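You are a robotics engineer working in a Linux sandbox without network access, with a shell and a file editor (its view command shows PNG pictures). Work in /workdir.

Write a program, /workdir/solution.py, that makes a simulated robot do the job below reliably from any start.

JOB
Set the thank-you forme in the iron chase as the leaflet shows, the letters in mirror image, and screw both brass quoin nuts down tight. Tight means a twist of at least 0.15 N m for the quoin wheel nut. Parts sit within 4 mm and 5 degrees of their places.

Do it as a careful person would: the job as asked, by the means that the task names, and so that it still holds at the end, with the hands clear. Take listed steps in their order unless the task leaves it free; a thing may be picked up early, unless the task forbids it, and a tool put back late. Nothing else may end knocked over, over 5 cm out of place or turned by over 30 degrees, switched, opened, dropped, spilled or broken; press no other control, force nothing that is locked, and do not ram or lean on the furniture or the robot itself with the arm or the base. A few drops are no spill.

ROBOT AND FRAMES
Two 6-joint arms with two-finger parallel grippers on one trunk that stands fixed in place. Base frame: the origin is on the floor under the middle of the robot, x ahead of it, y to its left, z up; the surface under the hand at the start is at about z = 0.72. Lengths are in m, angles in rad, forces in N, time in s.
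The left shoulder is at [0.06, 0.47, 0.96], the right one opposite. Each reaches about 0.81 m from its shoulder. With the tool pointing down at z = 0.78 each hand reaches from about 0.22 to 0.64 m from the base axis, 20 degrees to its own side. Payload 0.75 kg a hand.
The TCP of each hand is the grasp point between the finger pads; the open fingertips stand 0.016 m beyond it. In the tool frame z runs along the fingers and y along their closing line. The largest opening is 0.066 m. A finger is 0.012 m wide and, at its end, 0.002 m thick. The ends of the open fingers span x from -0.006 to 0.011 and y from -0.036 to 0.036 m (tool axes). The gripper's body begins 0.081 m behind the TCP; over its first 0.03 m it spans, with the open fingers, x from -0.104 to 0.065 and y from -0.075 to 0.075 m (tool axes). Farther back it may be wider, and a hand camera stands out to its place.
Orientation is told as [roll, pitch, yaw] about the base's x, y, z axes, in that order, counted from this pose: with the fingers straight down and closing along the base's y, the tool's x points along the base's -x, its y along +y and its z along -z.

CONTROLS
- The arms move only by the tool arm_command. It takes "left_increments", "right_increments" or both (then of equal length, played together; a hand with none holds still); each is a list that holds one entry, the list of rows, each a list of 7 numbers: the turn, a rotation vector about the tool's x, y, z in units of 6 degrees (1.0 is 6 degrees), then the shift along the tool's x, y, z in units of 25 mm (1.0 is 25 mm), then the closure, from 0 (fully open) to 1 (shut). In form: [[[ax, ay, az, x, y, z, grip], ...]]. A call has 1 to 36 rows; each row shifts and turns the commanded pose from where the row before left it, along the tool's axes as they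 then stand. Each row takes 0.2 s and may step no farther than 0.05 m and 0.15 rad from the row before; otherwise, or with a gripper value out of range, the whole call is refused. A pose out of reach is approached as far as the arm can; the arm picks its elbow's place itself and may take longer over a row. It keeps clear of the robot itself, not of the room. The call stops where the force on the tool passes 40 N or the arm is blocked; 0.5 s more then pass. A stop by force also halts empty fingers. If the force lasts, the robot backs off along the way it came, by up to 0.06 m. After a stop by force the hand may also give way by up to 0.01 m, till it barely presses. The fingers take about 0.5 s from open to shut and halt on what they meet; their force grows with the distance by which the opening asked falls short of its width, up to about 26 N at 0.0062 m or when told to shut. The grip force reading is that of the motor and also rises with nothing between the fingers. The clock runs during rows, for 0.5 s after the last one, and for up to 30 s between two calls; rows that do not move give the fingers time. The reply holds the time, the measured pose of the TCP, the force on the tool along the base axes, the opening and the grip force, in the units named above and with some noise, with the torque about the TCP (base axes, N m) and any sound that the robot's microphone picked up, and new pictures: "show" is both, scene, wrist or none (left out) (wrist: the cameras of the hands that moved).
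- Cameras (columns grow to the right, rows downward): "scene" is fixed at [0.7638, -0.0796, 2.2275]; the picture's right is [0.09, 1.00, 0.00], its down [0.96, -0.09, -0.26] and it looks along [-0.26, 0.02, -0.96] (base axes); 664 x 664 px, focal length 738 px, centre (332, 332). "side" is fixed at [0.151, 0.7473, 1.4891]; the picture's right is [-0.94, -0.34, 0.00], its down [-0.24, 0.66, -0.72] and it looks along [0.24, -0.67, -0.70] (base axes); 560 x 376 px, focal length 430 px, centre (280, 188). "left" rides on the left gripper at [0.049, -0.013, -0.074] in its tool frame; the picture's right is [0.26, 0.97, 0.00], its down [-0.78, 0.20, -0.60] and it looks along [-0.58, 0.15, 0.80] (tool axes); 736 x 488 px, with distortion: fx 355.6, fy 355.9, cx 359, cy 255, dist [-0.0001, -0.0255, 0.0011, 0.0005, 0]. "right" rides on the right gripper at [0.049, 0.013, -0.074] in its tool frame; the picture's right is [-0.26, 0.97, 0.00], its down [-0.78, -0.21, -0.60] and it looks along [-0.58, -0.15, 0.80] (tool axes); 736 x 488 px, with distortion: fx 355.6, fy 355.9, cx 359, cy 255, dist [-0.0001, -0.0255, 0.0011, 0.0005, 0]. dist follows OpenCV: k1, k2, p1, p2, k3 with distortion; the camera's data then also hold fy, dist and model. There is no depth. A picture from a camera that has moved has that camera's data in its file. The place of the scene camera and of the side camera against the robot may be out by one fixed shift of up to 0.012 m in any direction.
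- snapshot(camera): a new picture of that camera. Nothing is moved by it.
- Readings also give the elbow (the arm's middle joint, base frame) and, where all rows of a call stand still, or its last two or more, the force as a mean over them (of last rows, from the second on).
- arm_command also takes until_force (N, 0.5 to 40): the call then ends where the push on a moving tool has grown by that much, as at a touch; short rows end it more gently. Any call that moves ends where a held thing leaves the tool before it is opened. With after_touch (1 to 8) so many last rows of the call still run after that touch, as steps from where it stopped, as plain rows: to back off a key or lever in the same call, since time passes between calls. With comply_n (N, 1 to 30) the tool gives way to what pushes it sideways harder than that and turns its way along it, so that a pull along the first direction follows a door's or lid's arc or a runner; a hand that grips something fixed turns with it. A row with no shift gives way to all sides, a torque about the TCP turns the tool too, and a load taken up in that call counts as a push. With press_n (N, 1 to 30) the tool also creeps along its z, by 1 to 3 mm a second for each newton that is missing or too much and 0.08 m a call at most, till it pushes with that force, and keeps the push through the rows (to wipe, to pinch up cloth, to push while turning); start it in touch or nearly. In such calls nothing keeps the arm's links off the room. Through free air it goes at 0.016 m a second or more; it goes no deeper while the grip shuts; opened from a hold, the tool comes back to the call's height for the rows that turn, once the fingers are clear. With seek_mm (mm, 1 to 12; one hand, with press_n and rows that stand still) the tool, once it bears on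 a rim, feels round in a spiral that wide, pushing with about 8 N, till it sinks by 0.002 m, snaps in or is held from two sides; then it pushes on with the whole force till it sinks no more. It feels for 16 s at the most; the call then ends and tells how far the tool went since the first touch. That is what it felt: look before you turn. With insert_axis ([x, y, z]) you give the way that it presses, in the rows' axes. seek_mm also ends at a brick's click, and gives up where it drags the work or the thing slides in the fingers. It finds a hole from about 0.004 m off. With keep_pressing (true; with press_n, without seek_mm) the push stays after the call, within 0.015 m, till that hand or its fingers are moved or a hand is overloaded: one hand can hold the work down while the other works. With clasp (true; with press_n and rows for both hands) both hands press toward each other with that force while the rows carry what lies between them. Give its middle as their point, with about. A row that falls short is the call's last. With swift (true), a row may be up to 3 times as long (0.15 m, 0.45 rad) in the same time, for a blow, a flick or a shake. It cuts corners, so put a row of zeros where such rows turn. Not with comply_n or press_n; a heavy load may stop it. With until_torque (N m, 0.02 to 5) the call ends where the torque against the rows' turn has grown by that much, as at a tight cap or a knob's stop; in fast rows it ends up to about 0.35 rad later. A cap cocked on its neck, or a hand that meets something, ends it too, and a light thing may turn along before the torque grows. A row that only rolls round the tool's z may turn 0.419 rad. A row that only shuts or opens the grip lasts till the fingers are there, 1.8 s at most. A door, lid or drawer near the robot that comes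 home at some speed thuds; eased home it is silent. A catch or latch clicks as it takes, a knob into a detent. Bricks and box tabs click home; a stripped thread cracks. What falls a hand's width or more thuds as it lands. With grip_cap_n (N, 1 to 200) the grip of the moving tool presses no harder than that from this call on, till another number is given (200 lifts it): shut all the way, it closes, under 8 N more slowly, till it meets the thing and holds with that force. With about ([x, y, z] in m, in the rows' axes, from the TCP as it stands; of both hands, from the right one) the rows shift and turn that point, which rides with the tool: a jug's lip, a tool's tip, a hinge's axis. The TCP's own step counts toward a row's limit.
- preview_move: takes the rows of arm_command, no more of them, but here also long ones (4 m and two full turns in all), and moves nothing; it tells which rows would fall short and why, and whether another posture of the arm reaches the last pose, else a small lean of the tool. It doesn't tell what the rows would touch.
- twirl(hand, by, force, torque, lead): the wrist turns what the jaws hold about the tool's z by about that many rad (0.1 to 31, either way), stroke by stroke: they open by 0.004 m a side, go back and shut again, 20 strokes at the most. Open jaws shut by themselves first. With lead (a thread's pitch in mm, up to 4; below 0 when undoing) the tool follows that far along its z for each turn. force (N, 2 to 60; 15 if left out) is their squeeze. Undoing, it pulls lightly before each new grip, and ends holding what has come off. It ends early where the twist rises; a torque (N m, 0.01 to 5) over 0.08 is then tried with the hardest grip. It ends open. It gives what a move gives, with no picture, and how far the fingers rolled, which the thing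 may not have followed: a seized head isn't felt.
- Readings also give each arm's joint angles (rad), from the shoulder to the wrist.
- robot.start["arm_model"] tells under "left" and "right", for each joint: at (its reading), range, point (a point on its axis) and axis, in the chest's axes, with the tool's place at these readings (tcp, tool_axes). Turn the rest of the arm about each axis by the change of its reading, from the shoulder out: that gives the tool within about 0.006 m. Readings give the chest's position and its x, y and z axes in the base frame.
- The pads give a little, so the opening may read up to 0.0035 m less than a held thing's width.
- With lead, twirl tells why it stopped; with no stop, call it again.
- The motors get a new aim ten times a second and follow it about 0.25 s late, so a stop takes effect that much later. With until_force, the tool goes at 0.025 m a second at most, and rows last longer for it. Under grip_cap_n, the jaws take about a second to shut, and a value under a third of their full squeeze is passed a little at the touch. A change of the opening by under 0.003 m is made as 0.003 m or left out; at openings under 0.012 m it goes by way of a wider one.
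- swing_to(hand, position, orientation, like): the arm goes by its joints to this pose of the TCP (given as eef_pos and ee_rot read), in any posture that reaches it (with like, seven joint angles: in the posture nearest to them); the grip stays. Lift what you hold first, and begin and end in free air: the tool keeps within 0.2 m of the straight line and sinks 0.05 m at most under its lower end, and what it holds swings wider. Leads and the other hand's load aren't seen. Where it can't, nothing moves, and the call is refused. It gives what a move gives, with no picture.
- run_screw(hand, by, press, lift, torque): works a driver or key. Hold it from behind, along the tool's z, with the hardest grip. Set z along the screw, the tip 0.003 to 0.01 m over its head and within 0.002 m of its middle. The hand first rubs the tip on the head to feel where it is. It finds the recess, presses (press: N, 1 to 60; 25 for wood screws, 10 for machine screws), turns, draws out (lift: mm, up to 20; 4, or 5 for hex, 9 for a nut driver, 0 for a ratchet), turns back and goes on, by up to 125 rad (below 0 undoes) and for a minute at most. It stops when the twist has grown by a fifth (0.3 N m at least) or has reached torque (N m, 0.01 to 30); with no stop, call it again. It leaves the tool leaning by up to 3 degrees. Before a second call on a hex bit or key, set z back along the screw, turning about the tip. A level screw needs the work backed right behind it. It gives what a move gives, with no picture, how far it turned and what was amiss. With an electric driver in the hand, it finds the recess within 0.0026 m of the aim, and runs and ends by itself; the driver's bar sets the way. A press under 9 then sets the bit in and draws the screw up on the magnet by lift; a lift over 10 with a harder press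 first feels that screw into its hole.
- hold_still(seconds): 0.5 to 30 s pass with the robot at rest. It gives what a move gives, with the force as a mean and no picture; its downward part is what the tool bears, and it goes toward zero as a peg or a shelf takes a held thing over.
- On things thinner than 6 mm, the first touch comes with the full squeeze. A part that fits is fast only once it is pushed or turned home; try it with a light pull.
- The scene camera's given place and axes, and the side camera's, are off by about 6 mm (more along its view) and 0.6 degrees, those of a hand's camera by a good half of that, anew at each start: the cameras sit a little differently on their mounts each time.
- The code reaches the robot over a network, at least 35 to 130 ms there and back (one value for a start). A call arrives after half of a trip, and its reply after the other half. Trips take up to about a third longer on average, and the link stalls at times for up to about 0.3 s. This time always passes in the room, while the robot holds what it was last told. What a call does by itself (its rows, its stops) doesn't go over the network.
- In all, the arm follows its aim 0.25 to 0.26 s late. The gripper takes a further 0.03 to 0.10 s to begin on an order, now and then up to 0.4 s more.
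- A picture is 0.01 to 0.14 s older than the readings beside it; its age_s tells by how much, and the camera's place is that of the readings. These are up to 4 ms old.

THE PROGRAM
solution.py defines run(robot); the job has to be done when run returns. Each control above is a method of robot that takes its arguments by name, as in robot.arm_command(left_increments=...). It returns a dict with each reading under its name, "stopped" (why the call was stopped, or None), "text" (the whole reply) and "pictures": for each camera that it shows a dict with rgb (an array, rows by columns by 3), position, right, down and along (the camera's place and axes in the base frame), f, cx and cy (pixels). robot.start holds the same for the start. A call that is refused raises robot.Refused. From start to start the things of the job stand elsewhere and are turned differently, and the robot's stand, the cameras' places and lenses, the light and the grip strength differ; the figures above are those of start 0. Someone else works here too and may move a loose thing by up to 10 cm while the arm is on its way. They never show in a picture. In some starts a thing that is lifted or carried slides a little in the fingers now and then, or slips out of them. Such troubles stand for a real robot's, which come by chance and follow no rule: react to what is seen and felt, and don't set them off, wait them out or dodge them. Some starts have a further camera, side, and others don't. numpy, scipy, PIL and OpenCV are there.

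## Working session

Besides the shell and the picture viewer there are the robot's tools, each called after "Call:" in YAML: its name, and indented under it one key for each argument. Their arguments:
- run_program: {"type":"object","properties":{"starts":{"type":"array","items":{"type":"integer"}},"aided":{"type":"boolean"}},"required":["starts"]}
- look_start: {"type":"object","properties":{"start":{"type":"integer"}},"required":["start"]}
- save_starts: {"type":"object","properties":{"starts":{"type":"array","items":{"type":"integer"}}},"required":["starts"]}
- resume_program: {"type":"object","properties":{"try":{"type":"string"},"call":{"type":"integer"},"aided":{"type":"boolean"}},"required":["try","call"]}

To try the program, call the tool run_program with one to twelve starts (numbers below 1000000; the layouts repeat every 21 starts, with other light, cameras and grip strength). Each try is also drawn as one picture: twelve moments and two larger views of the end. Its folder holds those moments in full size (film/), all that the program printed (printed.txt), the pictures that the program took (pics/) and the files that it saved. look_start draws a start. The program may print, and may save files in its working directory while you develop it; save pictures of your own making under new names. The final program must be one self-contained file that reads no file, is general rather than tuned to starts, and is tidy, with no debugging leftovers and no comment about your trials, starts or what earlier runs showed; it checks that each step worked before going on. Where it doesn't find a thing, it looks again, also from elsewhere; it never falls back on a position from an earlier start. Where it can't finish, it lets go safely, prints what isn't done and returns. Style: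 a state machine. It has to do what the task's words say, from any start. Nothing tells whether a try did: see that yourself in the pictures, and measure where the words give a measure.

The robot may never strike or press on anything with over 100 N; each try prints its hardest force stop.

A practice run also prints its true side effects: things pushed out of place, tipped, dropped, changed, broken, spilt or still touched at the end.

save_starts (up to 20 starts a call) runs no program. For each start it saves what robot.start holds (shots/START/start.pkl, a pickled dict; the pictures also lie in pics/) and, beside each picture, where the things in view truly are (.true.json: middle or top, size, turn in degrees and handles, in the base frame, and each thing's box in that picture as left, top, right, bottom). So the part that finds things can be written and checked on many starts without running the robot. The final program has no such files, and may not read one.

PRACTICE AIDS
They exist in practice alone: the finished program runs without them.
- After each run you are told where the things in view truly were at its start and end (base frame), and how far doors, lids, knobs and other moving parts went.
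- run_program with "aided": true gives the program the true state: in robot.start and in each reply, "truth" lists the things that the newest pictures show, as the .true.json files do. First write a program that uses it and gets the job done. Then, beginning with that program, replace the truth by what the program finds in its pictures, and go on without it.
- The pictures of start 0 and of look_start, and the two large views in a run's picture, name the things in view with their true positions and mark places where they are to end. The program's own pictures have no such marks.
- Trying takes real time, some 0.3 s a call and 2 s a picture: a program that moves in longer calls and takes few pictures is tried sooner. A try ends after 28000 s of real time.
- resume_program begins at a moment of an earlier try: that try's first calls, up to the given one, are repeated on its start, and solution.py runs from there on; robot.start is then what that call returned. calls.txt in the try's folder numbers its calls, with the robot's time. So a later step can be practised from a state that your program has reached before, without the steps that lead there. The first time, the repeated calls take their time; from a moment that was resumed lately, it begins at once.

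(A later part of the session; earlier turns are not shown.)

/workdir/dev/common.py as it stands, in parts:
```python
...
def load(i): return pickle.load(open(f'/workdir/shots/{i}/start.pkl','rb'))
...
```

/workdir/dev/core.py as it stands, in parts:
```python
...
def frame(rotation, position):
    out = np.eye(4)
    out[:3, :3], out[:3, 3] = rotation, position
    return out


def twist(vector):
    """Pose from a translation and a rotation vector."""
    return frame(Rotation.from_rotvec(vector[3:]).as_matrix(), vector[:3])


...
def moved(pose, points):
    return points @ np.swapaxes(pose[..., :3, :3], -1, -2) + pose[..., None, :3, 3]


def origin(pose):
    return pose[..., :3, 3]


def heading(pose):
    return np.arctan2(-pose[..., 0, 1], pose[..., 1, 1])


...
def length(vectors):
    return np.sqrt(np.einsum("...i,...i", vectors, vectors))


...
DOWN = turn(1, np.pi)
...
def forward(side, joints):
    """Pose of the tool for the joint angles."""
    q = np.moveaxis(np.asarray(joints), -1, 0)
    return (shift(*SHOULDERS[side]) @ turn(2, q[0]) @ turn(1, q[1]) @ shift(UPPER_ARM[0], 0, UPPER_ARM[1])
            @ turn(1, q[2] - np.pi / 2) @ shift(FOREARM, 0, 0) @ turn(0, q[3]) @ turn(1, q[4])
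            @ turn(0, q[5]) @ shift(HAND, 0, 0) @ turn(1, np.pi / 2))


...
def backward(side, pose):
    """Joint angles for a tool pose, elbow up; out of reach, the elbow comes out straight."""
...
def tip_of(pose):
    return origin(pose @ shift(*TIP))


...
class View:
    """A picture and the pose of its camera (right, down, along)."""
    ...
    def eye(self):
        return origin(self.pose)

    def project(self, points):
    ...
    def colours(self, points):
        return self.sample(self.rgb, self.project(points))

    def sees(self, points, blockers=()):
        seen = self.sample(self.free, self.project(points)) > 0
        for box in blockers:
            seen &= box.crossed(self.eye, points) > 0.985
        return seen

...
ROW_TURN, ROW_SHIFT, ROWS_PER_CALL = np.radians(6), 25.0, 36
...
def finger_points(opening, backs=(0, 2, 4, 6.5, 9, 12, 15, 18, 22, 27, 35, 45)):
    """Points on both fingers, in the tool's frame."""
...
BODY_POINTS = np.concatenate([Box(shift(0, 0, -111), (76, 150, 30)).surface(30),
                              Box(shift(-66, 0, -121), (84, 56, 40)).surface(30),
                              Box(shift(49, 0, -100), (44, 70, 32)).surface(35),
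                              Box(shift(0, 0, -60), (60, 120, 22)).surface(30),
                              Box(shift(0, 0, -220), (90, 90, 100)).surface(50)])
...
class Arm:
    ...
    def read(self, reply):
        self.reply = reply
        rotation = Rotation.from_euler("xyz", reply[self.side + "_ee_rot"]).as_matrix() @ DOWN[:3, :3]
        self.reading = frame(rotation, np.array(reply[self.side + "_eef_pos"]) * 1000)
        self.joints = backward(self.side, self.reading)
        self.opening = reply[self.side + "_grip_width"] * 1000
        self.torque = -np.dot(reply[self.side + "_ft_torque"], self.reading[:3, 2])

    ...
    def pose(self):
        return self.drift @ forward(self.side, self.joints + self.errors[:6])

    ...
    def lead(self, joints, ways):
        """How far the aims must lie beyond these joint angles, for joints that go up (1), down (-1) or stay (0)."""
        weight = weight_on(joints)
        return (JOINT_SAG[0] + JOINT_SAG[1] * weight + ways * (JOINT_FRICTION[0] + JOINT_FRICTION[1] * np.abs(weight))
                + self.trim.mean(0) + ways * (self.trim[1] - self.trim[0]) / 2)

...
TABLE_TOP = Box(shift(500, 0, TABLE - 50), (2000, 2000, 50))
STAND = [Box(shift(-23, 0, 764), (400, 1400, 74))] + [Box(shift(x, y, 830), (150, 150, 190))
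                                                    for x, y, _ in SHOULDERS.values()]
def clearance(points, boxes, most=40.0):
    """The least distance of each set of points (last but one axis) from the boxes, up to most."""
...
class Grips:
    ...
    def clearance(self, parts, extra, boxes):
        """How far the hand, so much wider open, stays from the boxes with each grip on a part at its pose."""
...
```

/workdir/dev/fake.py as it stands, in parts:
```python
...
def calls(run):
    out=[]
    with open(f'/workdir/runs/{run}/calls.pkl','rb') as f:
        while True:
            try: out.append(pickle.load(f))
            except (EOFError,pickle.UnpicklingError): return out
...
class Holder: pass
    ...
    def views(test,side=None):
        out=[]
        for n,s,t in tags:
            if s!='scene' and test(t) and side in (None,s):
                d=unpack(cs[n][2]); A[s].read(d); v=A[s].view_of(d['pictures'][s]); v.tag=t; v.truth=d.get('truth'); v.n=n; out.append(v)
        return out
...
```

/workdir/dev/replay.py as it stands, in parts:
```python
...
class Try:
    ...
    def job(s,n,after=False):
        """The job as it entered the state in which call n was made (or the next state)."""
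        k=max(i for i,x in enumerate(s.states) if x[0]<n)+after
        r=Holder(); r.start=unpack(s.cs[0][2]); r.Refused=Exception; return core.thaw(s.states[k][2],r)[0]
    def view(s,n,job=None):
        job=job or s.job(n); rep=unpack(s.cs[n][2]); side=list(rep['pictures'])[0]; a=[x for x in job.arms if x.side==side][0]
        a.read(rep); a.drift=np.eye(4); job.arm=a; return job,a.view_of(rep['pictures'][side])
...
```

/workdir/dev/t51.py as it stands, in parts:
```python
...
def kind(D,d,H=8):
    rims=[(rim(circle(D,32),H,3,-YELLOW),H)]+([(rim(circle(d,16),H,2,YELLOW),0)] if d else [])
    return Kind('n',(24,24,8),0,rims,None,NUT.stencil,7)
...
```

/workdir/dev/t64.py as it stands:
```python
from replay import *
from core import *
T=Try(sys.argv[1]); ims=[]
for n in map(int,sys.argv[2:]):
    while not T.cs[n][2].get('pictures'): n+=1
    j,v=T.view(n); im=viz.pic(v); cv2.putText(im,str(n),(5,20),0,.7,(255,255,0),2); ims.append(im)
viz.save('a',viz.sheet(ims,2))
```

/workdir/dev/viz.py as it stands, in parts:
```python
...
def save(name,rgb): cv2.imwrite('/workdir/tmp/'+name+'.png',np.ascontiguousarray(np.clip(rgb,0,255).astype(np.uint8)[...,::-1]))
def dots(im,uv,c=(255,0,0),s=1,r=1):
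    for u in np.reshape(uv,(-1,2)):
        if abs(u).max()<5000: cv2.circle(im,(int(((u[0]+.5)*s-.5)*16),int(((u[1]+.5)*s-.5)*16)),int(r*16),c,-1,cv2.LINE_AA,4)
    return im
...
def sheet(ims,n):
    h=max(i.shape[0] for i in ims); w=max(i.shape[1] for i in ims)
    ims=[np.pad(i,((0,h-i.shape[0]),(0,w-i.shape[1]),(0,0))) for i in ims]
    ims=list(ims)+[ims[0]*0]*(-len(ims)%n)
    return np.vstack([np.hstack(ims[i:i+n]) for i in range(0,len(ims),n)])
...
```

View /workdir/tmp/a.png

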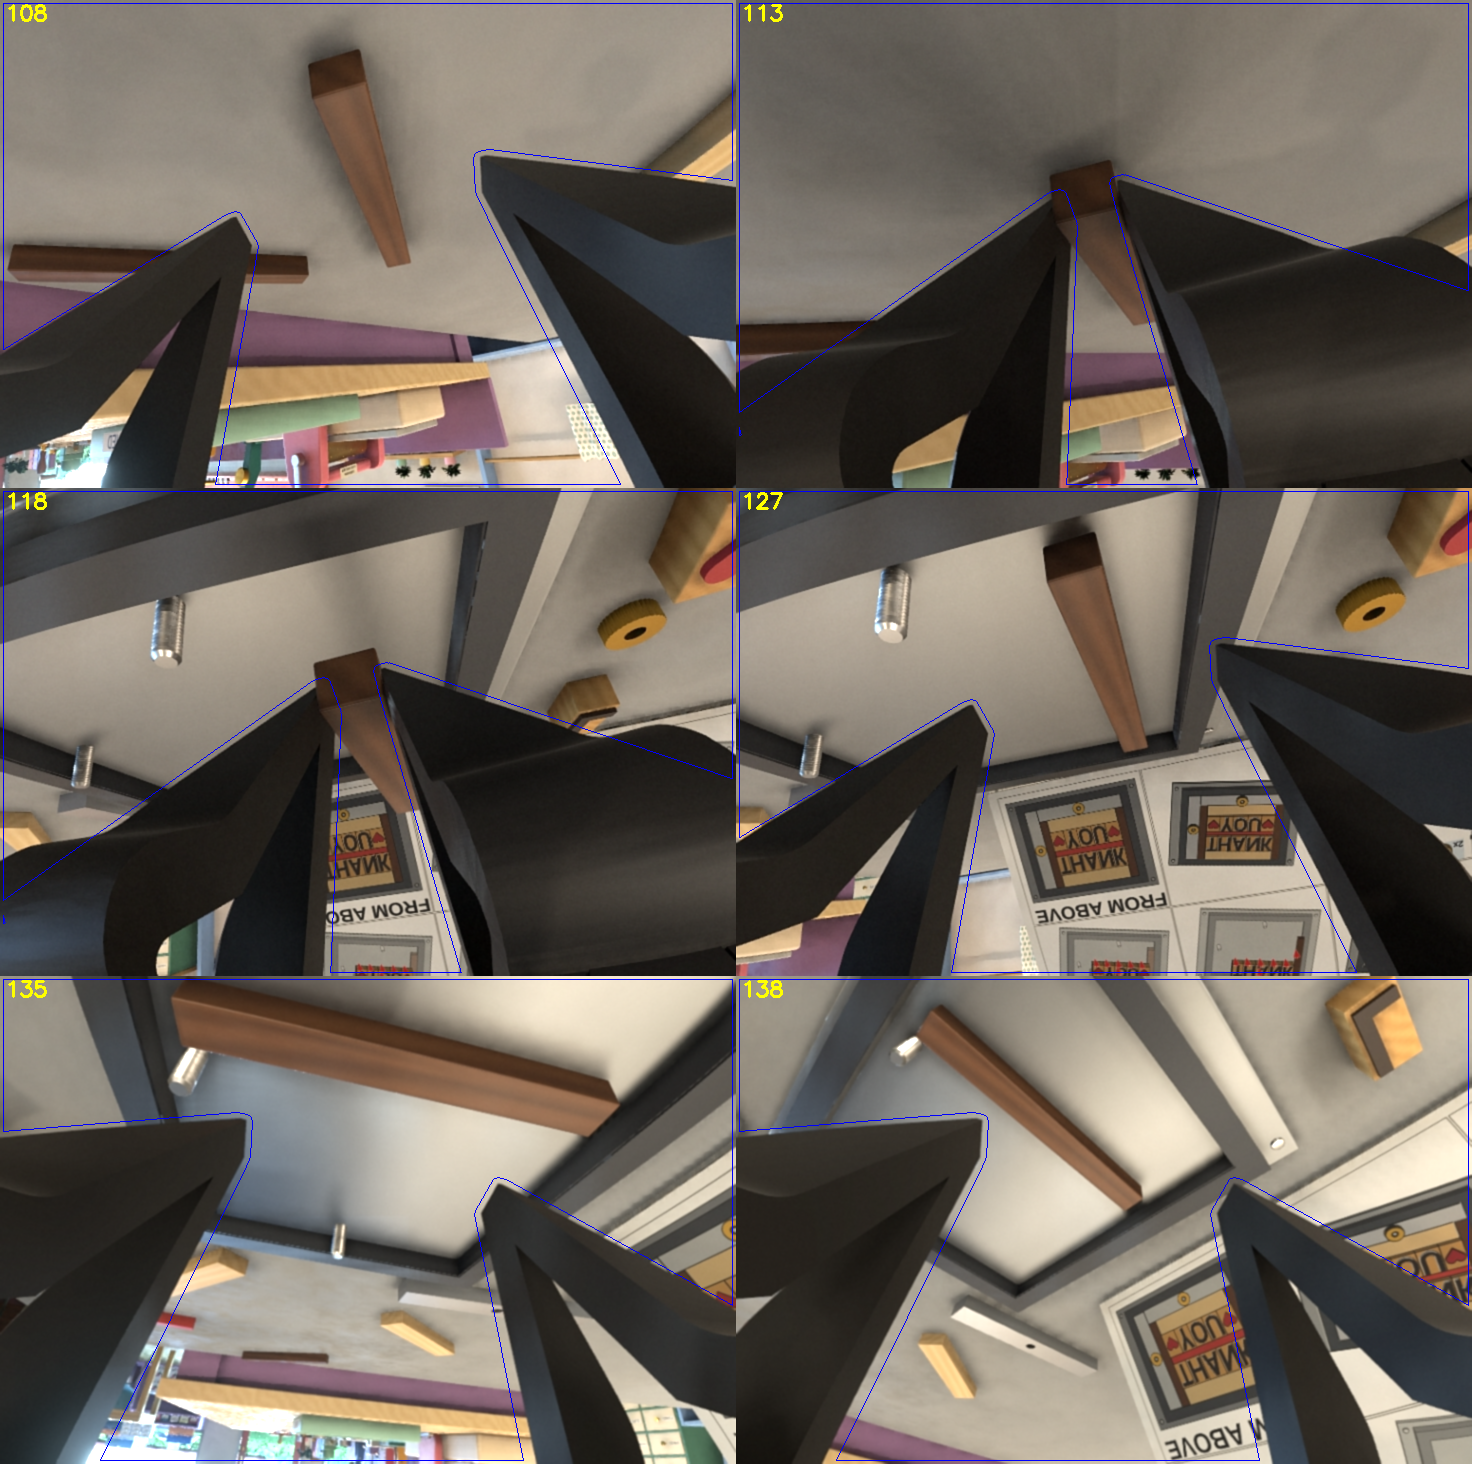

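```bash
cd /workdir/dev; cat > t65.py <<'E'
from replay import *
from core import *
T=Try(sys.argv[1])
for n in map(int,sys.argv[2:]):
    j=T.job(n); rep=T.cs[n][2]
    print(n,T.cs[n][0],[x[1] for x in T.states if x[0]<n][-1], 'thing',j.thing.kind.name,origin(j.thing.pose),np.degrees(heading(j.thing.pose)).round())
    for a in j.arms:
        a.read(rep); a.drift=np.eye(4)
        if T.cs[n][1].get('hand')==a.side or a.side+'_increments' in T.cs[n][1]:
            print('  ',a.side,'tip',tip_of(a.pose),'z axis',a.pose[:3,2].round(2).tolist(),'x axis',a.pose[:3,0].round(2).tolist(),'q',a.joints.round(2).tolist(),'F',rep[a.side+'_contact_force'])
            print('   body clear',[round(float(clearance(moved(a.pose,BODY_POINTS)[None],[b],200)[0])) for b in STAND+[j.room.leaflet,TABLE_TOP]])
    for t in rep.get('truth') or []:
        if 'narrow' in t['name']: print('   ',t['name'],np.array(t['centre'])*1000,t['yaw'])
E
python t65.py 018_start16 127 131 132 135 155 158 159 169 180;  python t64.py 018_start16 152 155 165 172
```

```text
127 arm_command nudge thing narrow furniture [533.   49.2 726. ] 4.0
   right tip [469.6  43.  771.1] z axis [0.52, 0.04, -0.85] x axis [-0.85, -0.05, -0.52] q [1.05, 1.13, 0.69, -0.58, 1.06, 1.21] F [2.0, 3.7, -5.0]
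   body clear [171, 200, 200, 200, 83]
    narrow furniture block [531.  45. 733.] -87.0
    narrow furniture block [ 524. -555.  727.] 116.0
131 arm_command nudge thing narrow furniture [533.   49.2 726. ] 4.0
   left tip [515.9  15.4 741.8] z axis [0.02, -0.37, -0.93] x axis [-0.01, 0.93, -0.37] q [-0.71, 1.17, 0.66, -0.29, 1.05, 0.97] F [-3.6, 3.1, 8.5]
   body clear [200, 200, 200, 124, 62]
    narrow furniture block [528.  11. 733.] -87.0
    narrow furniture block [ 524. -555.  727.] 116.0
132 arm_command nudge thing narrow furniture [533.   49.2 726. ] 4.0
   left tip [516.6  16.3 741.2] z axis [0.02, -0.37, -0.93] x axis [-0.01, 0.93, -0.37] q [-0.71, 1.17, 0.67, -0.29, 1.05, 0.97] F [9.4, -6.9, 12.5]
   body clear [200, 200, 200, 123, 61]
    narrow furniture block [529.  11. 734.] -87.0
    narrow furniture block [ 524. -555.  727.] 116.0
135 arm_command nudge thing narrow furniture [532.2  48.5 725.6] 4.0
   left tip [520.1  15.  785.5] z axis [0.03, -0.38, -0.93] x axis [-0.01, 0.93, -0.38] q [-0.71, 1.11, 0.64, -0.28, 1.12, 0.95] F [17.3, -15.7, -4.7]
   body clear [200, 200, 200, 143, 104]
    narrow furniture block [529.  10. 733.] -87.0
    narrow furniture block [ 524. -555.  727.] 116.0
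155 arm_command grasp thing narrow furniture [ 526.9 -551.9  720. ] 26.0
   right tip [ 468.4 -578.2  764. ] z axis [0.46, 0.24, -0.86] x axis [-0.76, -0.39, -0.52] q [-0.45, 0.46, 2.11, 1.05, 0.51, -1.9] F [-2.9, 2.1, -1.9]
   body clear [165, 200, 184, 200, 76]
    narrow furniture block [529.  10. 733.] -87.0
    narrow furniture block [ 524. -555.  727.] 116.0
158 arm_command grasp thing narrow furniture [ 526.9 -551.9  720. ] 26.0
   right tip [ 474.5 -582.8  730. ] z axis [0.48, 0.22, -0.85] x axis [-0.76, -0.38, -0.53] q [-0.46, 0.57, 2.09, 1.26, 0.46, -2.12] F [-13.9, 6.4, 17.7]
   body clear [150, 200, 187, 200, 41]
    narrow furniture block [529.  10. 733.] -87.0
    narrow furniture block [ 524. -555.  727.] 116.0
159 arm_command grasp thing narrow furniture [ 526.9 -551.9  720. ] 26.0
   right tip [ 474.2 -582.6  730.3] z axis [0.48, 0.23, -0.84] x axis [-0.75, -0.4, -0.53] q [-0.46, 0.57, 2.09, 1.28, 0.47, -2.15] F [-4.3, 1.8, 17.3]
   body clear [148, 200, 186, 200, 41]
    narrow furniture block [529.  10. 733.] -87.0
    narrow furniture block [ 524. -555.  727.] 116.0
169 arm_command grasp thing narrow furniture [ 526.1 -551.7  720. ] 26.0
   right tip [ 475.2 -646.3  802.2] z axis [0.4, 0.01, -0.91] x axis [-0.91, -0.07, -0.4] q [-0.48, 0.38, 1.99, 0.43, 0.47, -0.94] F [-6.2, 3.6, 2.3]
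   body clear [192, 200, 200, 200, 120]
    narrow furniture block [529.  10. 733.] -87.0
    narrow furniture block [ 524. -555.  727.] 116.0
180 arm_command grasp thing narrow furniture [ 526.9 -551.7  720. ] 26.0
   right tip [ 472.6 -582.3  730.1] z axis [0.48, 0.22, -0.85] x axis [-0.76, -0.38, -0.53] q [-0.46, 0.57, 2.09, 1.27, 0.46, -2.13] F [-9.0, 2.6, 20.0]
   body clear [149, 200, 185, 200, 41]
    narrow furniture block [529.  10. 733.] -87.0
    narrow furniture block [ 524. -555.  727.] 116.0
```

View /workdir/tmp/a.png

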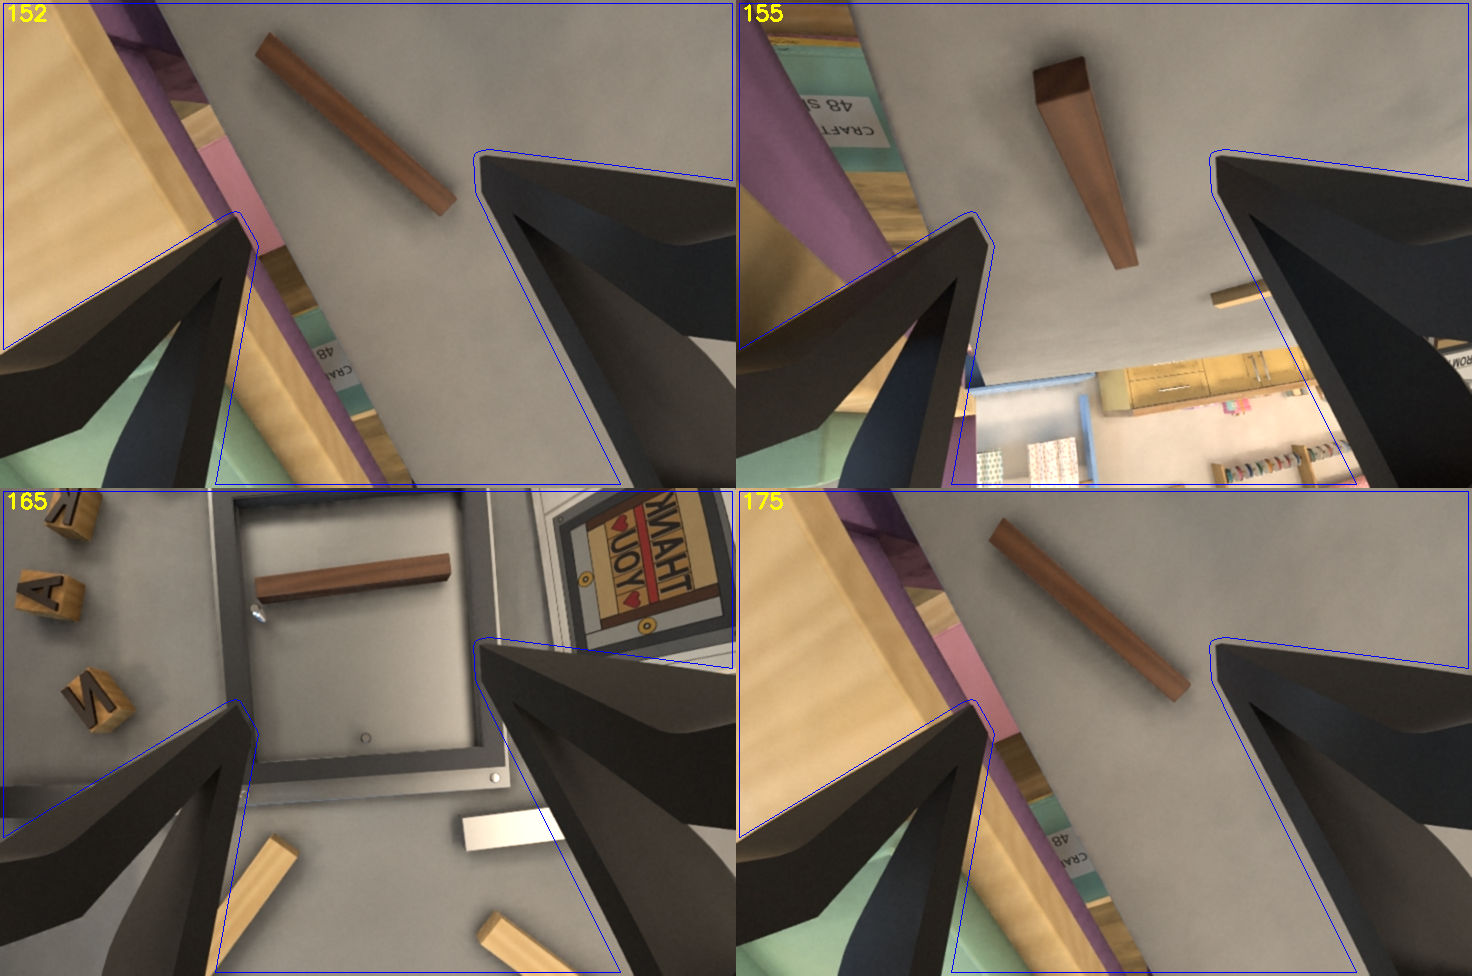

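```bash
cd /workdir/dev; python t65.py 018_start16 128 129 130 | grep -v clear; cat > t66.py <<'E'
from replay import *
from core import *
import glob,os
ims=[]
for s in sys.argv[1:]:
    fs=sorted(glob.glob(f'/workdir/runs/*_start{s}/calls.pkl'))
    p=None
    if os.path.exists(f'/workdir/shots/{s}/start.pkl'): p=pickle.load(open(f'/workdir/shots/{s}/start.pkl','rb'))['pictures']['scene']
    v=View(p); im=viz.pic(v,1,1.0)
    for y in (-700,-600,600,700):
        viz.dots(im,v.project(np.array([[x,y,720] for x in range(100,900,40)],float)),(255,0,0) if abs(y)==700 else (0,255,0),1,1.5)
    cv2.putText(im,s,(5,25),0,.9,(255,255,0),2); ims.append(im[60:560])
viz.save('a',viz.sheet(ims,3))
E
ls ../shots; python t66.py 16 0 1 2 3 4 5 6 7
```

```text
128 arm_command nudge thing narrow furniture [533.   49.2 726. ] 4.0
   right tip [ 338.6 -516.7  928.6] z axis [-0.01, 0.0, -1.0] x axis [-0.99, 0.17, 0.01] q [-0.15, -0.15, 2.14, -0.05, 1.18, 0.03] F [6.9, -0.9, -0.8]
    narrow furniture block [531.  45. 733.] -87.0
    narrow furniture block [ 524. -555.  727.] 116.0
129 arm_command nudge thing narrow furniture [533.   49.2 726. ] 4.0
   left tip [510.9  19.3 754.9] z axis [0.0, -0.35, -0.94] x axis [-0.01, 0.94, -0.35] q [-0.72, 1.14, 0.68, -0.28, 1.09, 0.96] F [-15.9, 11.6, 2.7]
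    narrow furniture block [523.  15. 733.] -87.0
    narrow furniture block [ 524. -555.  727.] 116.0
130 swing_to nudge thing narrow furniture [533.   49.2 726. ] 4.0
   left tip [511.4  18.8 756.6] z axis [0.0, -0.36, -0.93] x axis [-0.01, 0.93, -0.36] q [-0.72, 1.14, 0.67, -0.29, 1.09, 0.96] F [-4.6, 3.3, -0.2]
    narrow furniture block [523.  15. 733.] -87.0
    narrow furniture block [ 524. -555.  727.] 116.0
0
1
10
11
12
13
14
15
16
17
18
19
2
21
22
23
24
25
26
27
28
29
3
30
31
32
33
34
35
36
37
38
39
4
40
5
6
7
8
9
```

View /workdir/tmp/a.png

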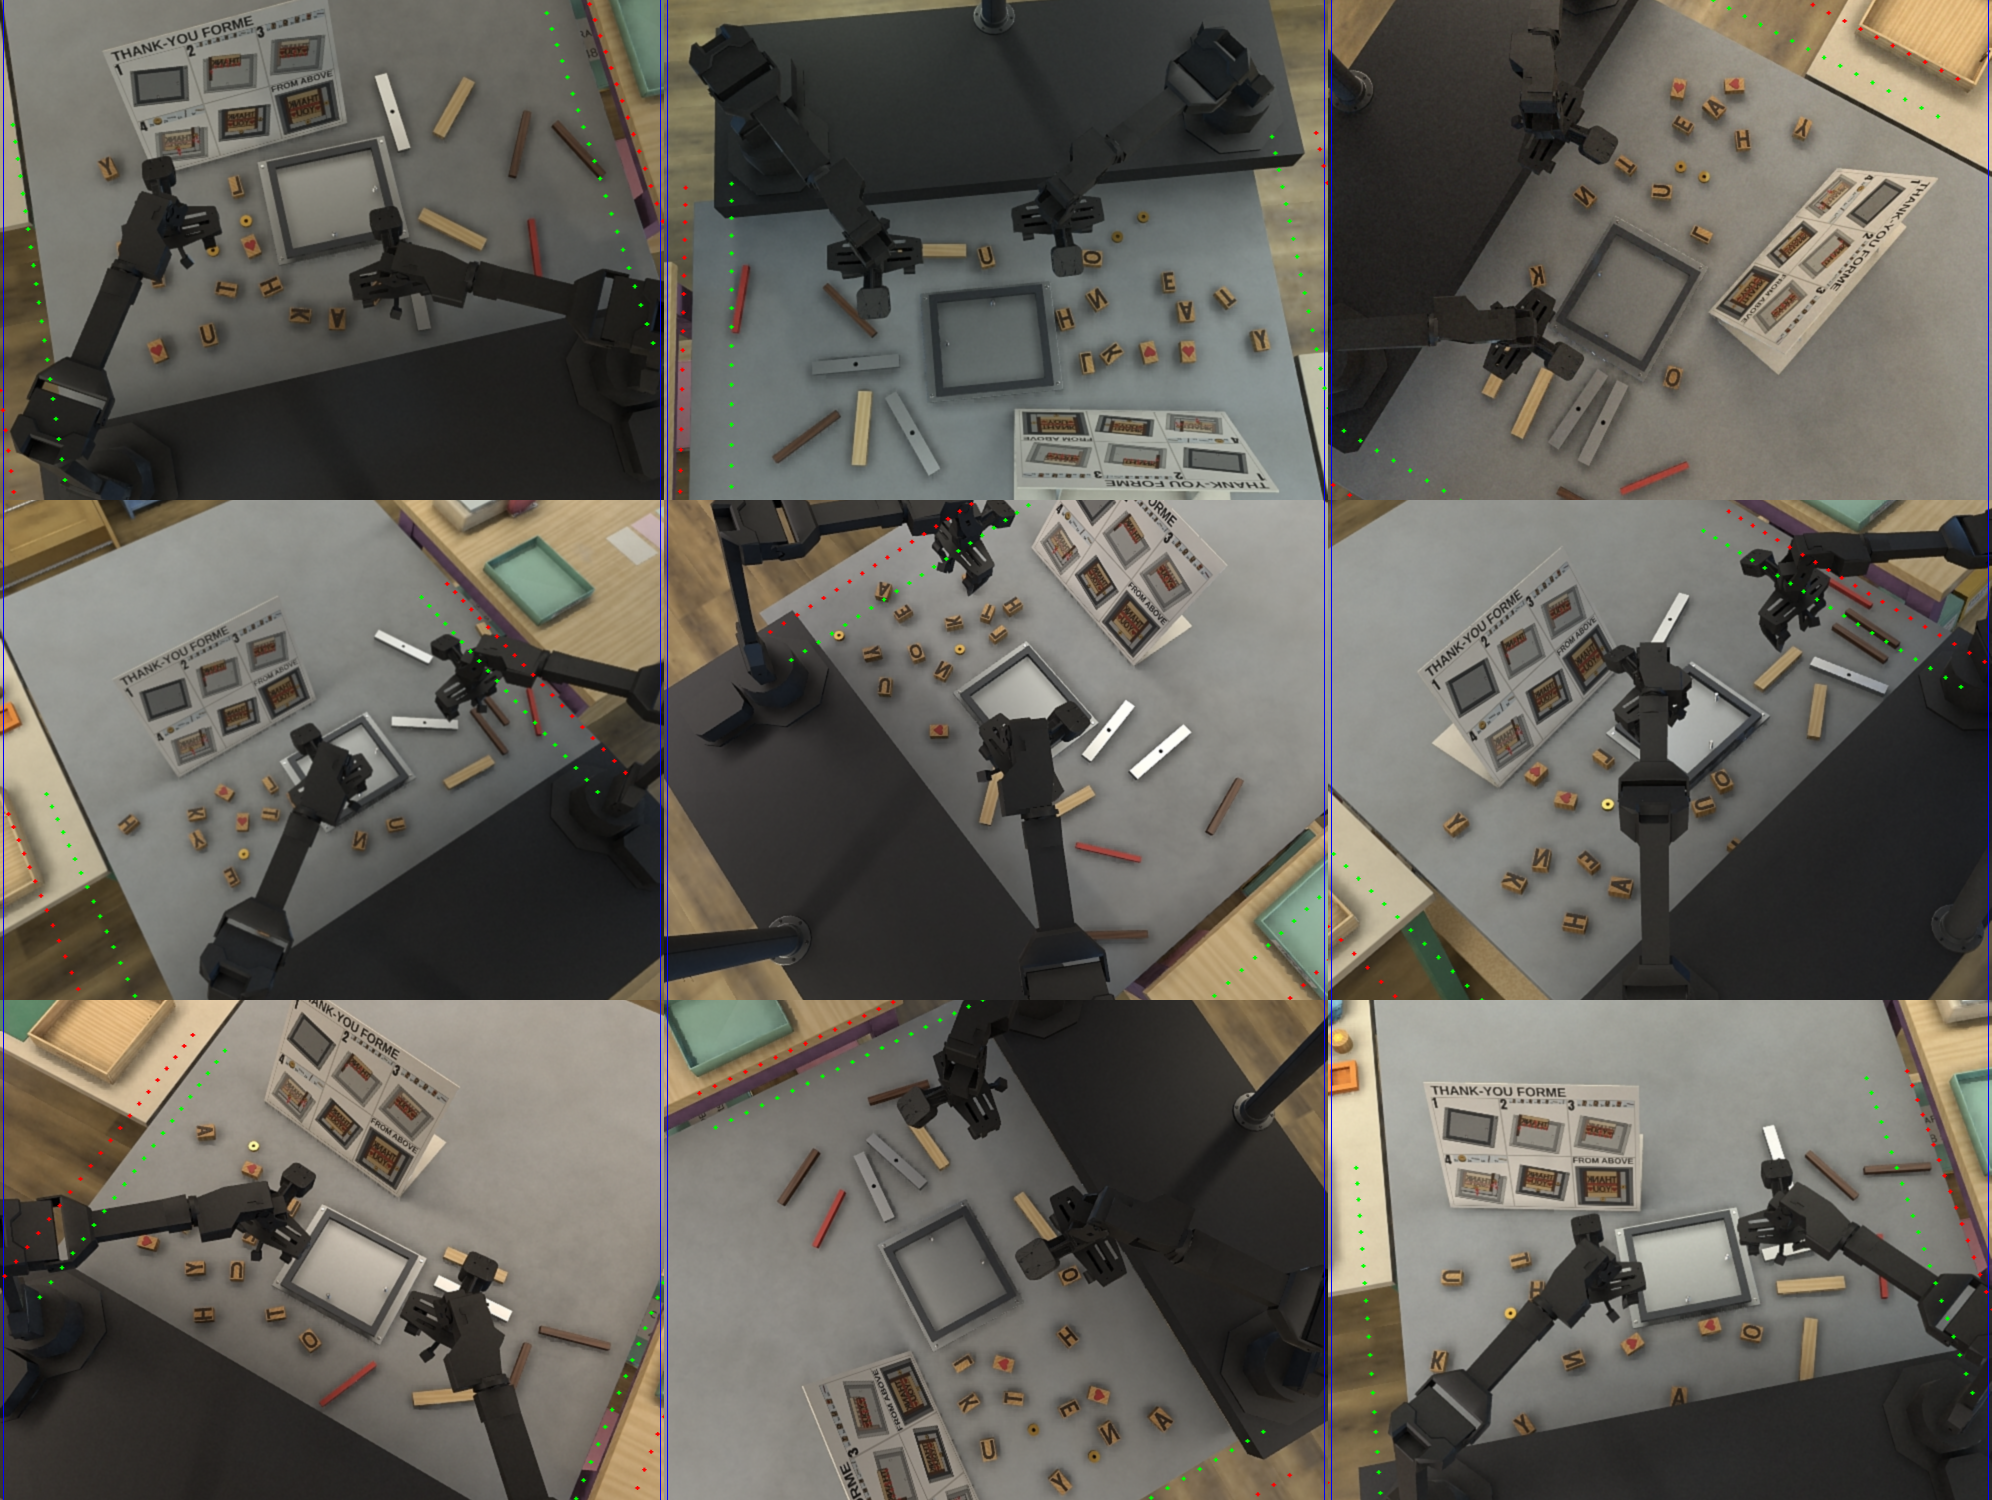

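```bash
cd /workdir/dev; cat t60.py; cat > t67.py <<'E'
from replay import *
from core import *
T=Try(sys.argv[1]); n=int(sys.argv[2]); name,args,rep=T.cs[n]
side=[k[:-11] for k in args if k.endswith('_increments')][0]
# aim before the call: replay from the state's start
k=max(x[0] for x in T.states if x[0]<n); j=T.job(n); a=[x for x in j.arms if x.side==side][0]; aim=a.aim
for m in range(k+1,n+1):
    nm,ar,rp=T.cs[m]
    if nm=='swing_to' and ar['hand']==side:
        aim=frame(Rotation.from_euler('xyz',ar['orientation']).as_matrix()@DOWN[:3,:3],np.array(ar['position'])*1000)
    if side+'_increments' in ar:
        for r in ar[side+'_increments'][0]:
            aim=aim@twist(np.r_[np.array(r[3:6])*25,np.array(r[:3])*ROW_TURN])
            if m==n:
                q=backward(side,aim); P=forward(side,q+a.errors[:6]); P0=forward(side,q-a.lead(q,0)+a.errors[:6])
                print('aim tip',tip_of(P),'less sag',tip_of(P0),'low %.1f'%moved(P0,finger_points((1-r[6])*66))[:,2].min(),'q',q.round(3).tolist())
a.read(rep); a.drift=np.eye(4); print('end',tip_of(a.pose),a.joints.round(3).tolist(),'trim',(a.trim*1000).round(1).tolist())
E
python t67.py 018_start16 129
```

```text
from replay import *
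from core import *
np.set_printoptions(precision=3,suppress=True,linewidth=200)
T=Try('017_start2')
for a,b in ((197,203),(596,603)):
    j=T.job(a+1); arm=[x for x in j.arms if x.load][0]; aim=arm.aim
    print('target',tip_of(j.plan.target@inverse(arm.in_hand)),'tilt',np.degrees(np.arccos(-(j.plan.target@inverse(arm.in_hand))[2,2])))
    for n in range(a+1,b):
        name,k,r=T.cs[n]
        if name=='arm_command':
            rows=k[arm.side+'_increments'][0]
            for row in rows: aim=aim@twist(np.r_[np.array(row[3:6])*25,np.array(row[:3])*ROW_TURN])
        arm.read(r); print(n,name,len(rows),'aim',backward(arm.side,aim),'q',arm.joints,'tip',tip_of(arm.pose).round(1),r[arm.side+'_contact_force'],[l for l in r['text'].split('\n') if not l.startswith(('left','right','time','chest','truth'))])
aim tip [345.5 518.1 936.8] less sag [342.3 517.9 931.5] low 931.4 q [0.152, -0.168, 2.123, 0.019, 1.141, -0.005]
aim tip [356.1 513.3 932.4] less sag [352.8 513.2 926.9] low 926.7 q [0.129, -0.137, 2.107, 0.019, 1.118, 0.017]
aim tip [367.7 507.3 927.5] less sag [364.2 507.3 921.8] low 921.6 q [0.105, -0.103, 2.088, 0.018, 1.093, 0.042]
aim tip [380.9 499.6 921.9] less sag [377.3 499.7 915.9] low 915.7 q [0.077, -0.064, 2.065, 0.016, 1.065, 0.07]
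aim tip [396.5 489.3 915.2] less sag [392.7 489.5 908.9] low 908.5 q [0.044, -0.018, 2.036, 0.013, 1.034, 0.105]
aim tip [414.6 475.5 907.3] less sag [410.6 475.8 900.4] low 900.0 q [0.004, 0.036, 1.999, 0.008, 1.0, 0.148]
aim tip [434.8 457.1 898. ] less sag [430.7 457.7 890.6] low 890.1 q [-0.043, 0.1, 1.952, -0.0, 0.965, 0.199]
aim tip [456.5 433.5 887.5] less sag [452.1 434.4 879.3] low 878.7 q [-0.096, 0.171, 1.895, -0.012, 0.93, 0.259]
aim tip [478.3 404.3 875.9] less sag [473.6 405.5 866.9] low 866.2 q [-0.155, 0.25, 1.827, -0.03, 0.898, 0.327]
aim tip [498.7 369.6 863.5] less sag [493.8 371.2 853.6] low 852.7 q [-0.218, 0.334, 1.748, -0.052, 0.872, 0.403]
aim tip [508.1 350.3 857.3] less sag [503.1 352.1 846.9] low 846.0 q [-0.25, 0.377, 1.704, -0.066, 0.863, 0.443]
aim tip [516.4 330.4 850.7] less sag [511.2 332.4 839.8] low 838.8 q [-0.282, 0.42, 1.659, -0.08, 0.854, 0.484]
aim tip [523.8 309.5 844.6] less sag [518.5 311.7 833.1] low 832.1 q [-0.315, 0.464, 1.611, -0.095, 0.851, 0.525]
aim tip [530.  288.1 838. ] less sag [524.7 290.6 826. ] low 824.9 q [-0.347, 0.508, 1.562, -0.111, 0.847, 0.566]
aim tip [534.4 266.7 831.9] less sag [528.9 269.5 819.4] low 818.2 q [-0.378, 0.551, 1.51, -0.127, 0.853, 0.605]
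aim tip [537.5 245.1 825.4] less sag [531.9 248.1 812.4] low 811.1 q [-0.41, 0.595, 1.458, -0.143, 0.858, 0.645]
aim tip [542.  202.7 813.8] less sag [536.3 206.2 799.9] low 798.4 q [-0.468, 0.679, 1.351, -0.174, 0.871, 0.718]
aim tip [542.6 163.1 803.4] less sag [536.8 167.2 788.5] low 786.9 q [-0.522, 0.758, 1.243, -0.202, 0.892, 0.782]
aim tip [540.2 127.7 794.3] less sag [534.5 132.2 778.6] low 776.9 q [-0.568, 0.832, 1.138, -0.226, 0.919, 0.835]
aim tip [536.1  97.1 786.5] less sag [530.3 102.  770. ] low 768.2 q [-0.608, 0.9, 1.036, -0.245, 0.949, 0.877]
aim tip [531.   71.3 779.9] less sag [525.3  76.5 762.9] low 761.0 q [-0.642, 0.962, 0.941, -0.26, 0.981, 0.91]
aim tip [525.7  49.7 774.4] less sag [520.1  55.2 756.9] low 755.0 q [-0.67, 1.019, 0.85, -0.272, 1.015, 0.934]
aim tip [520.3  31.3 769.8] less sag [514.7  37.  751.8] low 749.8 q [-0.694, 1.073, 0.76, -0.281, 1.049, 0.952]
aim tip [514.7  14.5 765.5] less sag [509.3  20.4 747.1] low 745.0 q [-0.716, 1.129, 0.664, -0.288, 1.088, 0.966]
end [510.9  19.3 754.9] [-0.716, 1.135, 0.683, -0.284, 1.086, 0.959] trim [[-1.1, 0.3, -0.4, -1.5, -2.9, -1.8], [-1.1, 0.5, 1.3, 0.5, -2.0, 0.9]]
```

```bash
cd /workdir/dev; cat > t68.py <<'E'
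"""Things that moved (truth) in calls where they should not have."""
from replay import *
from core import *
def things(rep): return [(t['name'],np.array(t['centre'])*1000,t['yaw'],t.get('foot_top_z')) for t in rep.get('truth') or []]
for run in sys.argv[1:]:
    T=Try(run); last=None; names={}
    st=sorted((x[0],i,x[1]) for i,x in enumerate(T.states))
    for n,(name,args,rep) in enumerate(T.cs):
        if not isinstance(rep,dict) or not rep.get('truth'): continue
        now=things(rep)
        side=[k[:-11] for k in args if k.endswith('_increments')]
        if last and side:
            rows=args[side[0]+'_increments'][0]; way=length(np.array(rep[side[0]+'_eef_pos'])-np.array(lastrep.get(side[0]+'_eef_pos',rep[side[0]+'_eef_pos'])))*1000
            for nm,c,yaw,z in now:
                old=[o for o in last if o[0]==nm]
                if not old or len(old)!=len([o for o in now if o[0]==nm]): continue
                o=min(old,key=lambda o:length(o[1]-c)); d=c-o[1]
                held=rep[side[0]+'_gripper_force']>5 and length(c-np.array(rep[side[0]+'_eef_pos'])*1000)<90
                if length(d)>2.5 and not held and way>55:
                    s=[x[2] for x in st if x[0]<n][-1]
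                    print(run,n,s,side[0],'way %.0f'%way,nm,o[1],'->',d,'yaw %.0f'%(yaw-o[2]),'hand at',np.array(rep[side[0]+'_eef_pos'])*1000)
        last,lastrep=now,(rep if 'left_eef_pos' in rep else lastrep)
E
python t68.py $(cd ../runs; ls -d 018_* 017_*) 2>&1 | cut -c1-200
```

```text
017_start10 94 grasp right way 107 narrow furniture block [ 396. -392.  727.] -> [ 16. -58.   0.] yaw 0 hand at [ 399.5 -420.9  784.4]
017_start11 163 grasp right way 107 wide furniture block [ 448. -268.  727.] -> [-69. -17.   0.] yaw 5 hand at [ 467.5 -319.3  780.5]
017_start13 386 grasp left way 71 wood letter t block [467. 378. 732.] -> [ 43. -67.   0.] yaw -1 hand at [474.3 384.8 790.2]
017_start8 118 inspect right way 553 wood letter o block [303. -31. 732.] -> [27. 56.  0.] yaw 0 hand at [ 369.7 -486.3  930. ]
018_start0 121 grasp right way 117 narrow furniture block [ 637. -455.  727.] -> [-48. -34.   0.] yaw 4 hand at [ 622.1 -432.5  779.2]
018_start1 103 grasp right way 114 narrow furniture block [ 511. -592.  727.] -> [-64.  54.   0.] yaw -3 hand at [ 484.1 -600.1  783.7]
018_start12 203 grasp left way 80 wood letter k block [212. 447. 732.] -> [-36. -43.   0.] yaw -4 hand at [219.1 448.9 782.6]
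018_start16 129 nudge left way 558 narrow furniture block [531.  45. 733.] -> [ -8. -30.   0.] yaw 0 hand at [508.   15.  771.8]
018_start3 602 grasp left way 76 wood letter y block [271. 462. 732.] -> [-83.  50.   0.] yaw -3 hand at [270.5 464.9 784.7]
018_start5 137 nudge left way 67 narrow furniture block [490.  58. 733.] -> [ 0. 60.  0.] yaw -3 hand at [489.4 104.3 752.9]
018_start5 754 grasp right way 121 wide furniture block [ 264. -201.  727.] -> [-5. 63.  0.] yaw 0 hand at [ 324.6 -178.1  781.3]
```

```bash
cd /workdir/dev; python -c "
import json,glob
f=glob.glob('/workdir/shots/16/pics/*scene.true.json')[0]; d=json.load(open(f)); print(type(d), [ (t['name']) for t in (d if isinstance(d,list) else d.get('things',d))])
import pickle; s=pickle.load(open('/workdir/shots/16/start.pkl','rb')); print(s.keys())
"
cat > t69.py <<'E'
from replay import *
from core import *
T=Try(sys.argv[1]); sign=float(sys.argv[2]); ims=[]; V=[]
first=min(x[0] for x in T.states if x[1]=='survey')
for n,(nm,a,r) in enumerate(T.cs):
    if n>first and isinstance(r,dict) and r.get('pictures') and nm=='arm_command':
        side=list(r['pictures'])[0]; y=r[side+'_eef_pos'][1]*1000
        if y*sign>380 and len(V)<14:
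            j,v=T.view(n); V.append(v); im=viz.pic(v,1,1.0); cv2.putText(im,'%d %s'%(n,v.eye.round()),(5,30),0,1,(255,255,0),2); ims.append(cv2.resize(im,None,fx=.5,fy=.5,interpolation=cv2.INTER_AREA))
pickle.dump(V and [(v.pose,v.rgb,v.free,v.focal,v.centre,v.distortion) for v in V],open('/workdir/tmp/views.pkl','wb'))
viz.save('a',viz.sheet(ims,4))
E
python t69.py 018_start3 -1
```

```text
<class 'dict'> ['wood letter o block', 'wood letter t block', 'wood heart ornament', 'wood letter n block', 'wood letter u block', 'wood letter k block', 'wood letter a block', 'wood heart ornament', 'wood letter h block', 'wood letter y block', 'wide furniture block', 'wide furniture block', 'narrow furniture block', 'narrow furniture block', 'reglet strip', 'quoin bar']
dict_keys(['stopped', 'text', 'time_s', 'left_eef_pos', 'left_ee_rot', 'left_contact_force', 'left_ft_torque', 'left_grip_width', 'left_gripper_force', 'left_joint angles', 'left_elbow', 'right_eef_pos', 'right_ee_rot', 'right_contact_force', 'right_ft_torque', 'right_grip_width', 'right_gripper_force', 'right_joint angles', 'right_elbow', 'chest position', 'chest axes', 'pictures', 'arm_model'])
```

View /workdir/tmp/a.png

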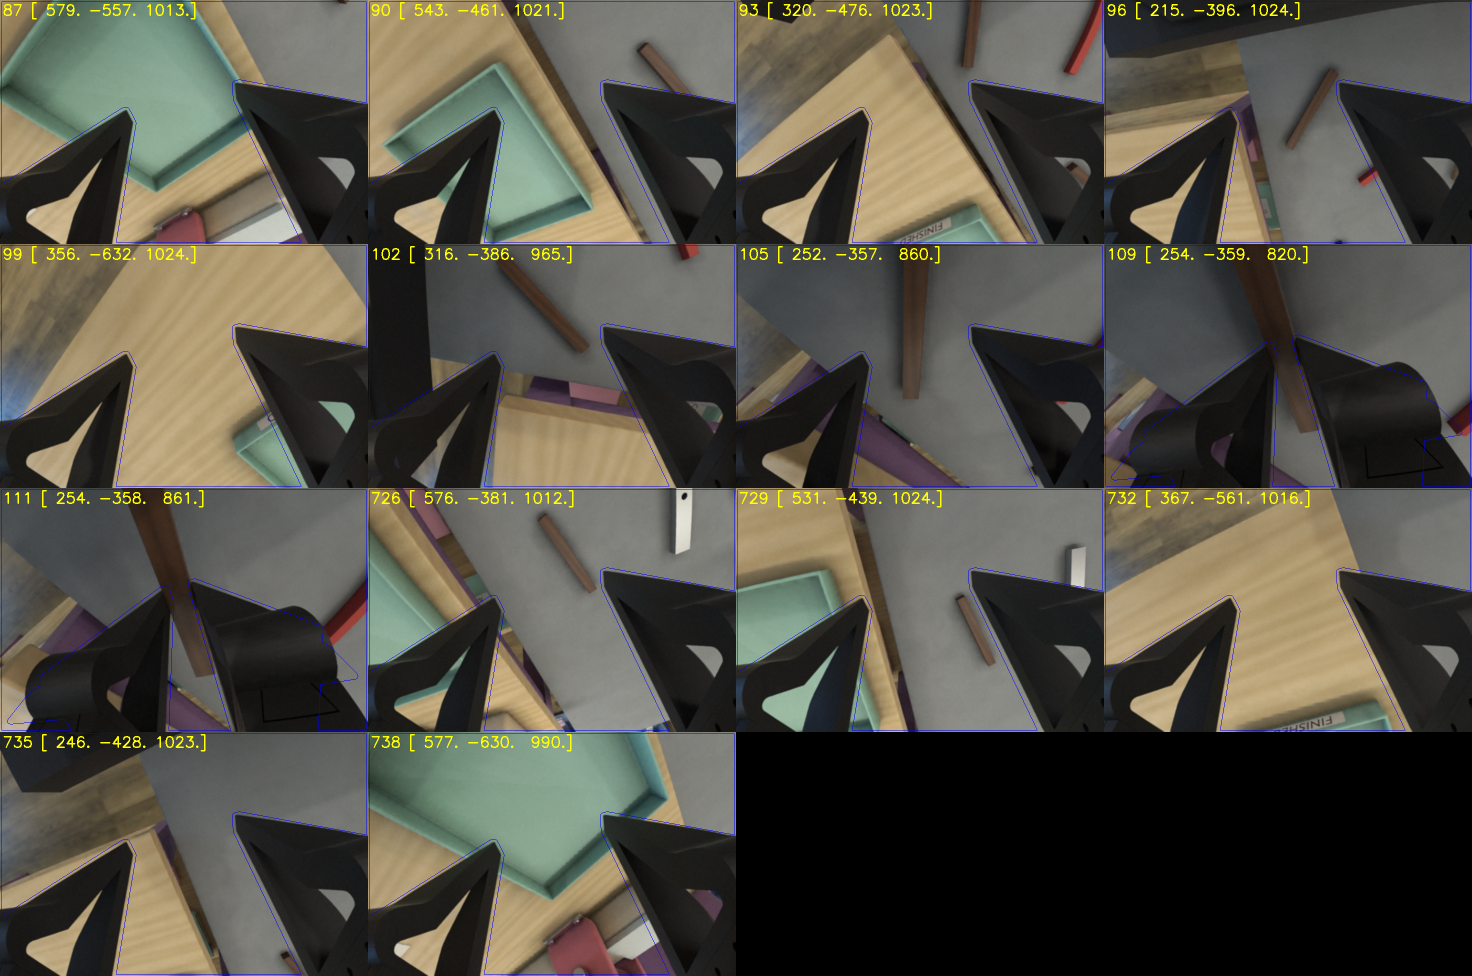

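```bash
cd /workdir/dev; cat > t70.py <<'E'
from replay import *
from core import *
run=sys.argv[1]; T=Try(run); ns=list(map(int,sys.argv[3:])); V=[T.view(n)[1] for n in ns]; sign=float(sys.argv[2])
x,y=np.meshgrid(np.arange(150,850,2.),np.arange(350,800,2.)*sign,indexing='ij'); ims=[]
for z in (720,760,790,820,850):
    P=np.stack([x,y,x*0+z],-1); acc=0; w=0; sq=0
    for v in V:
        s=v.sees(P.reshape(-1,3)).reshape(x.shape)[...,None]; c=v.colours(P); acc=acc+c*s; w=w+s
    im=np.clip(acc/np.maximum(w,1)*1.2,0,255).astype(np.uint8); im=cv2.resize(im,None,fx=1.5,fy=1.5)
    for yy in range(400,800,100): cv2.line(im,(int((yy-350)*.75),0),(int((yy-350)*.75),15),(255,0,0)); cv2.putText(im,str(yy),(int((yy-350)*.75),25),0,.4,(255,0,0))
    for xx in range(200,850,100): cv2.putText(im,str(xx),(0,int((xx-150)*.75)),0,.4,(255,0,0))
    cv2.putText(im,str(z),(250,500),0,.7,(255,255,0),2); ims.append(im)
viz.save('a',viz.sheet(ims,5))
E
python t70.py 018_start3 -1 87 90 93 96 99 102 726 729 732 735 738
```

```text
(no output)
```

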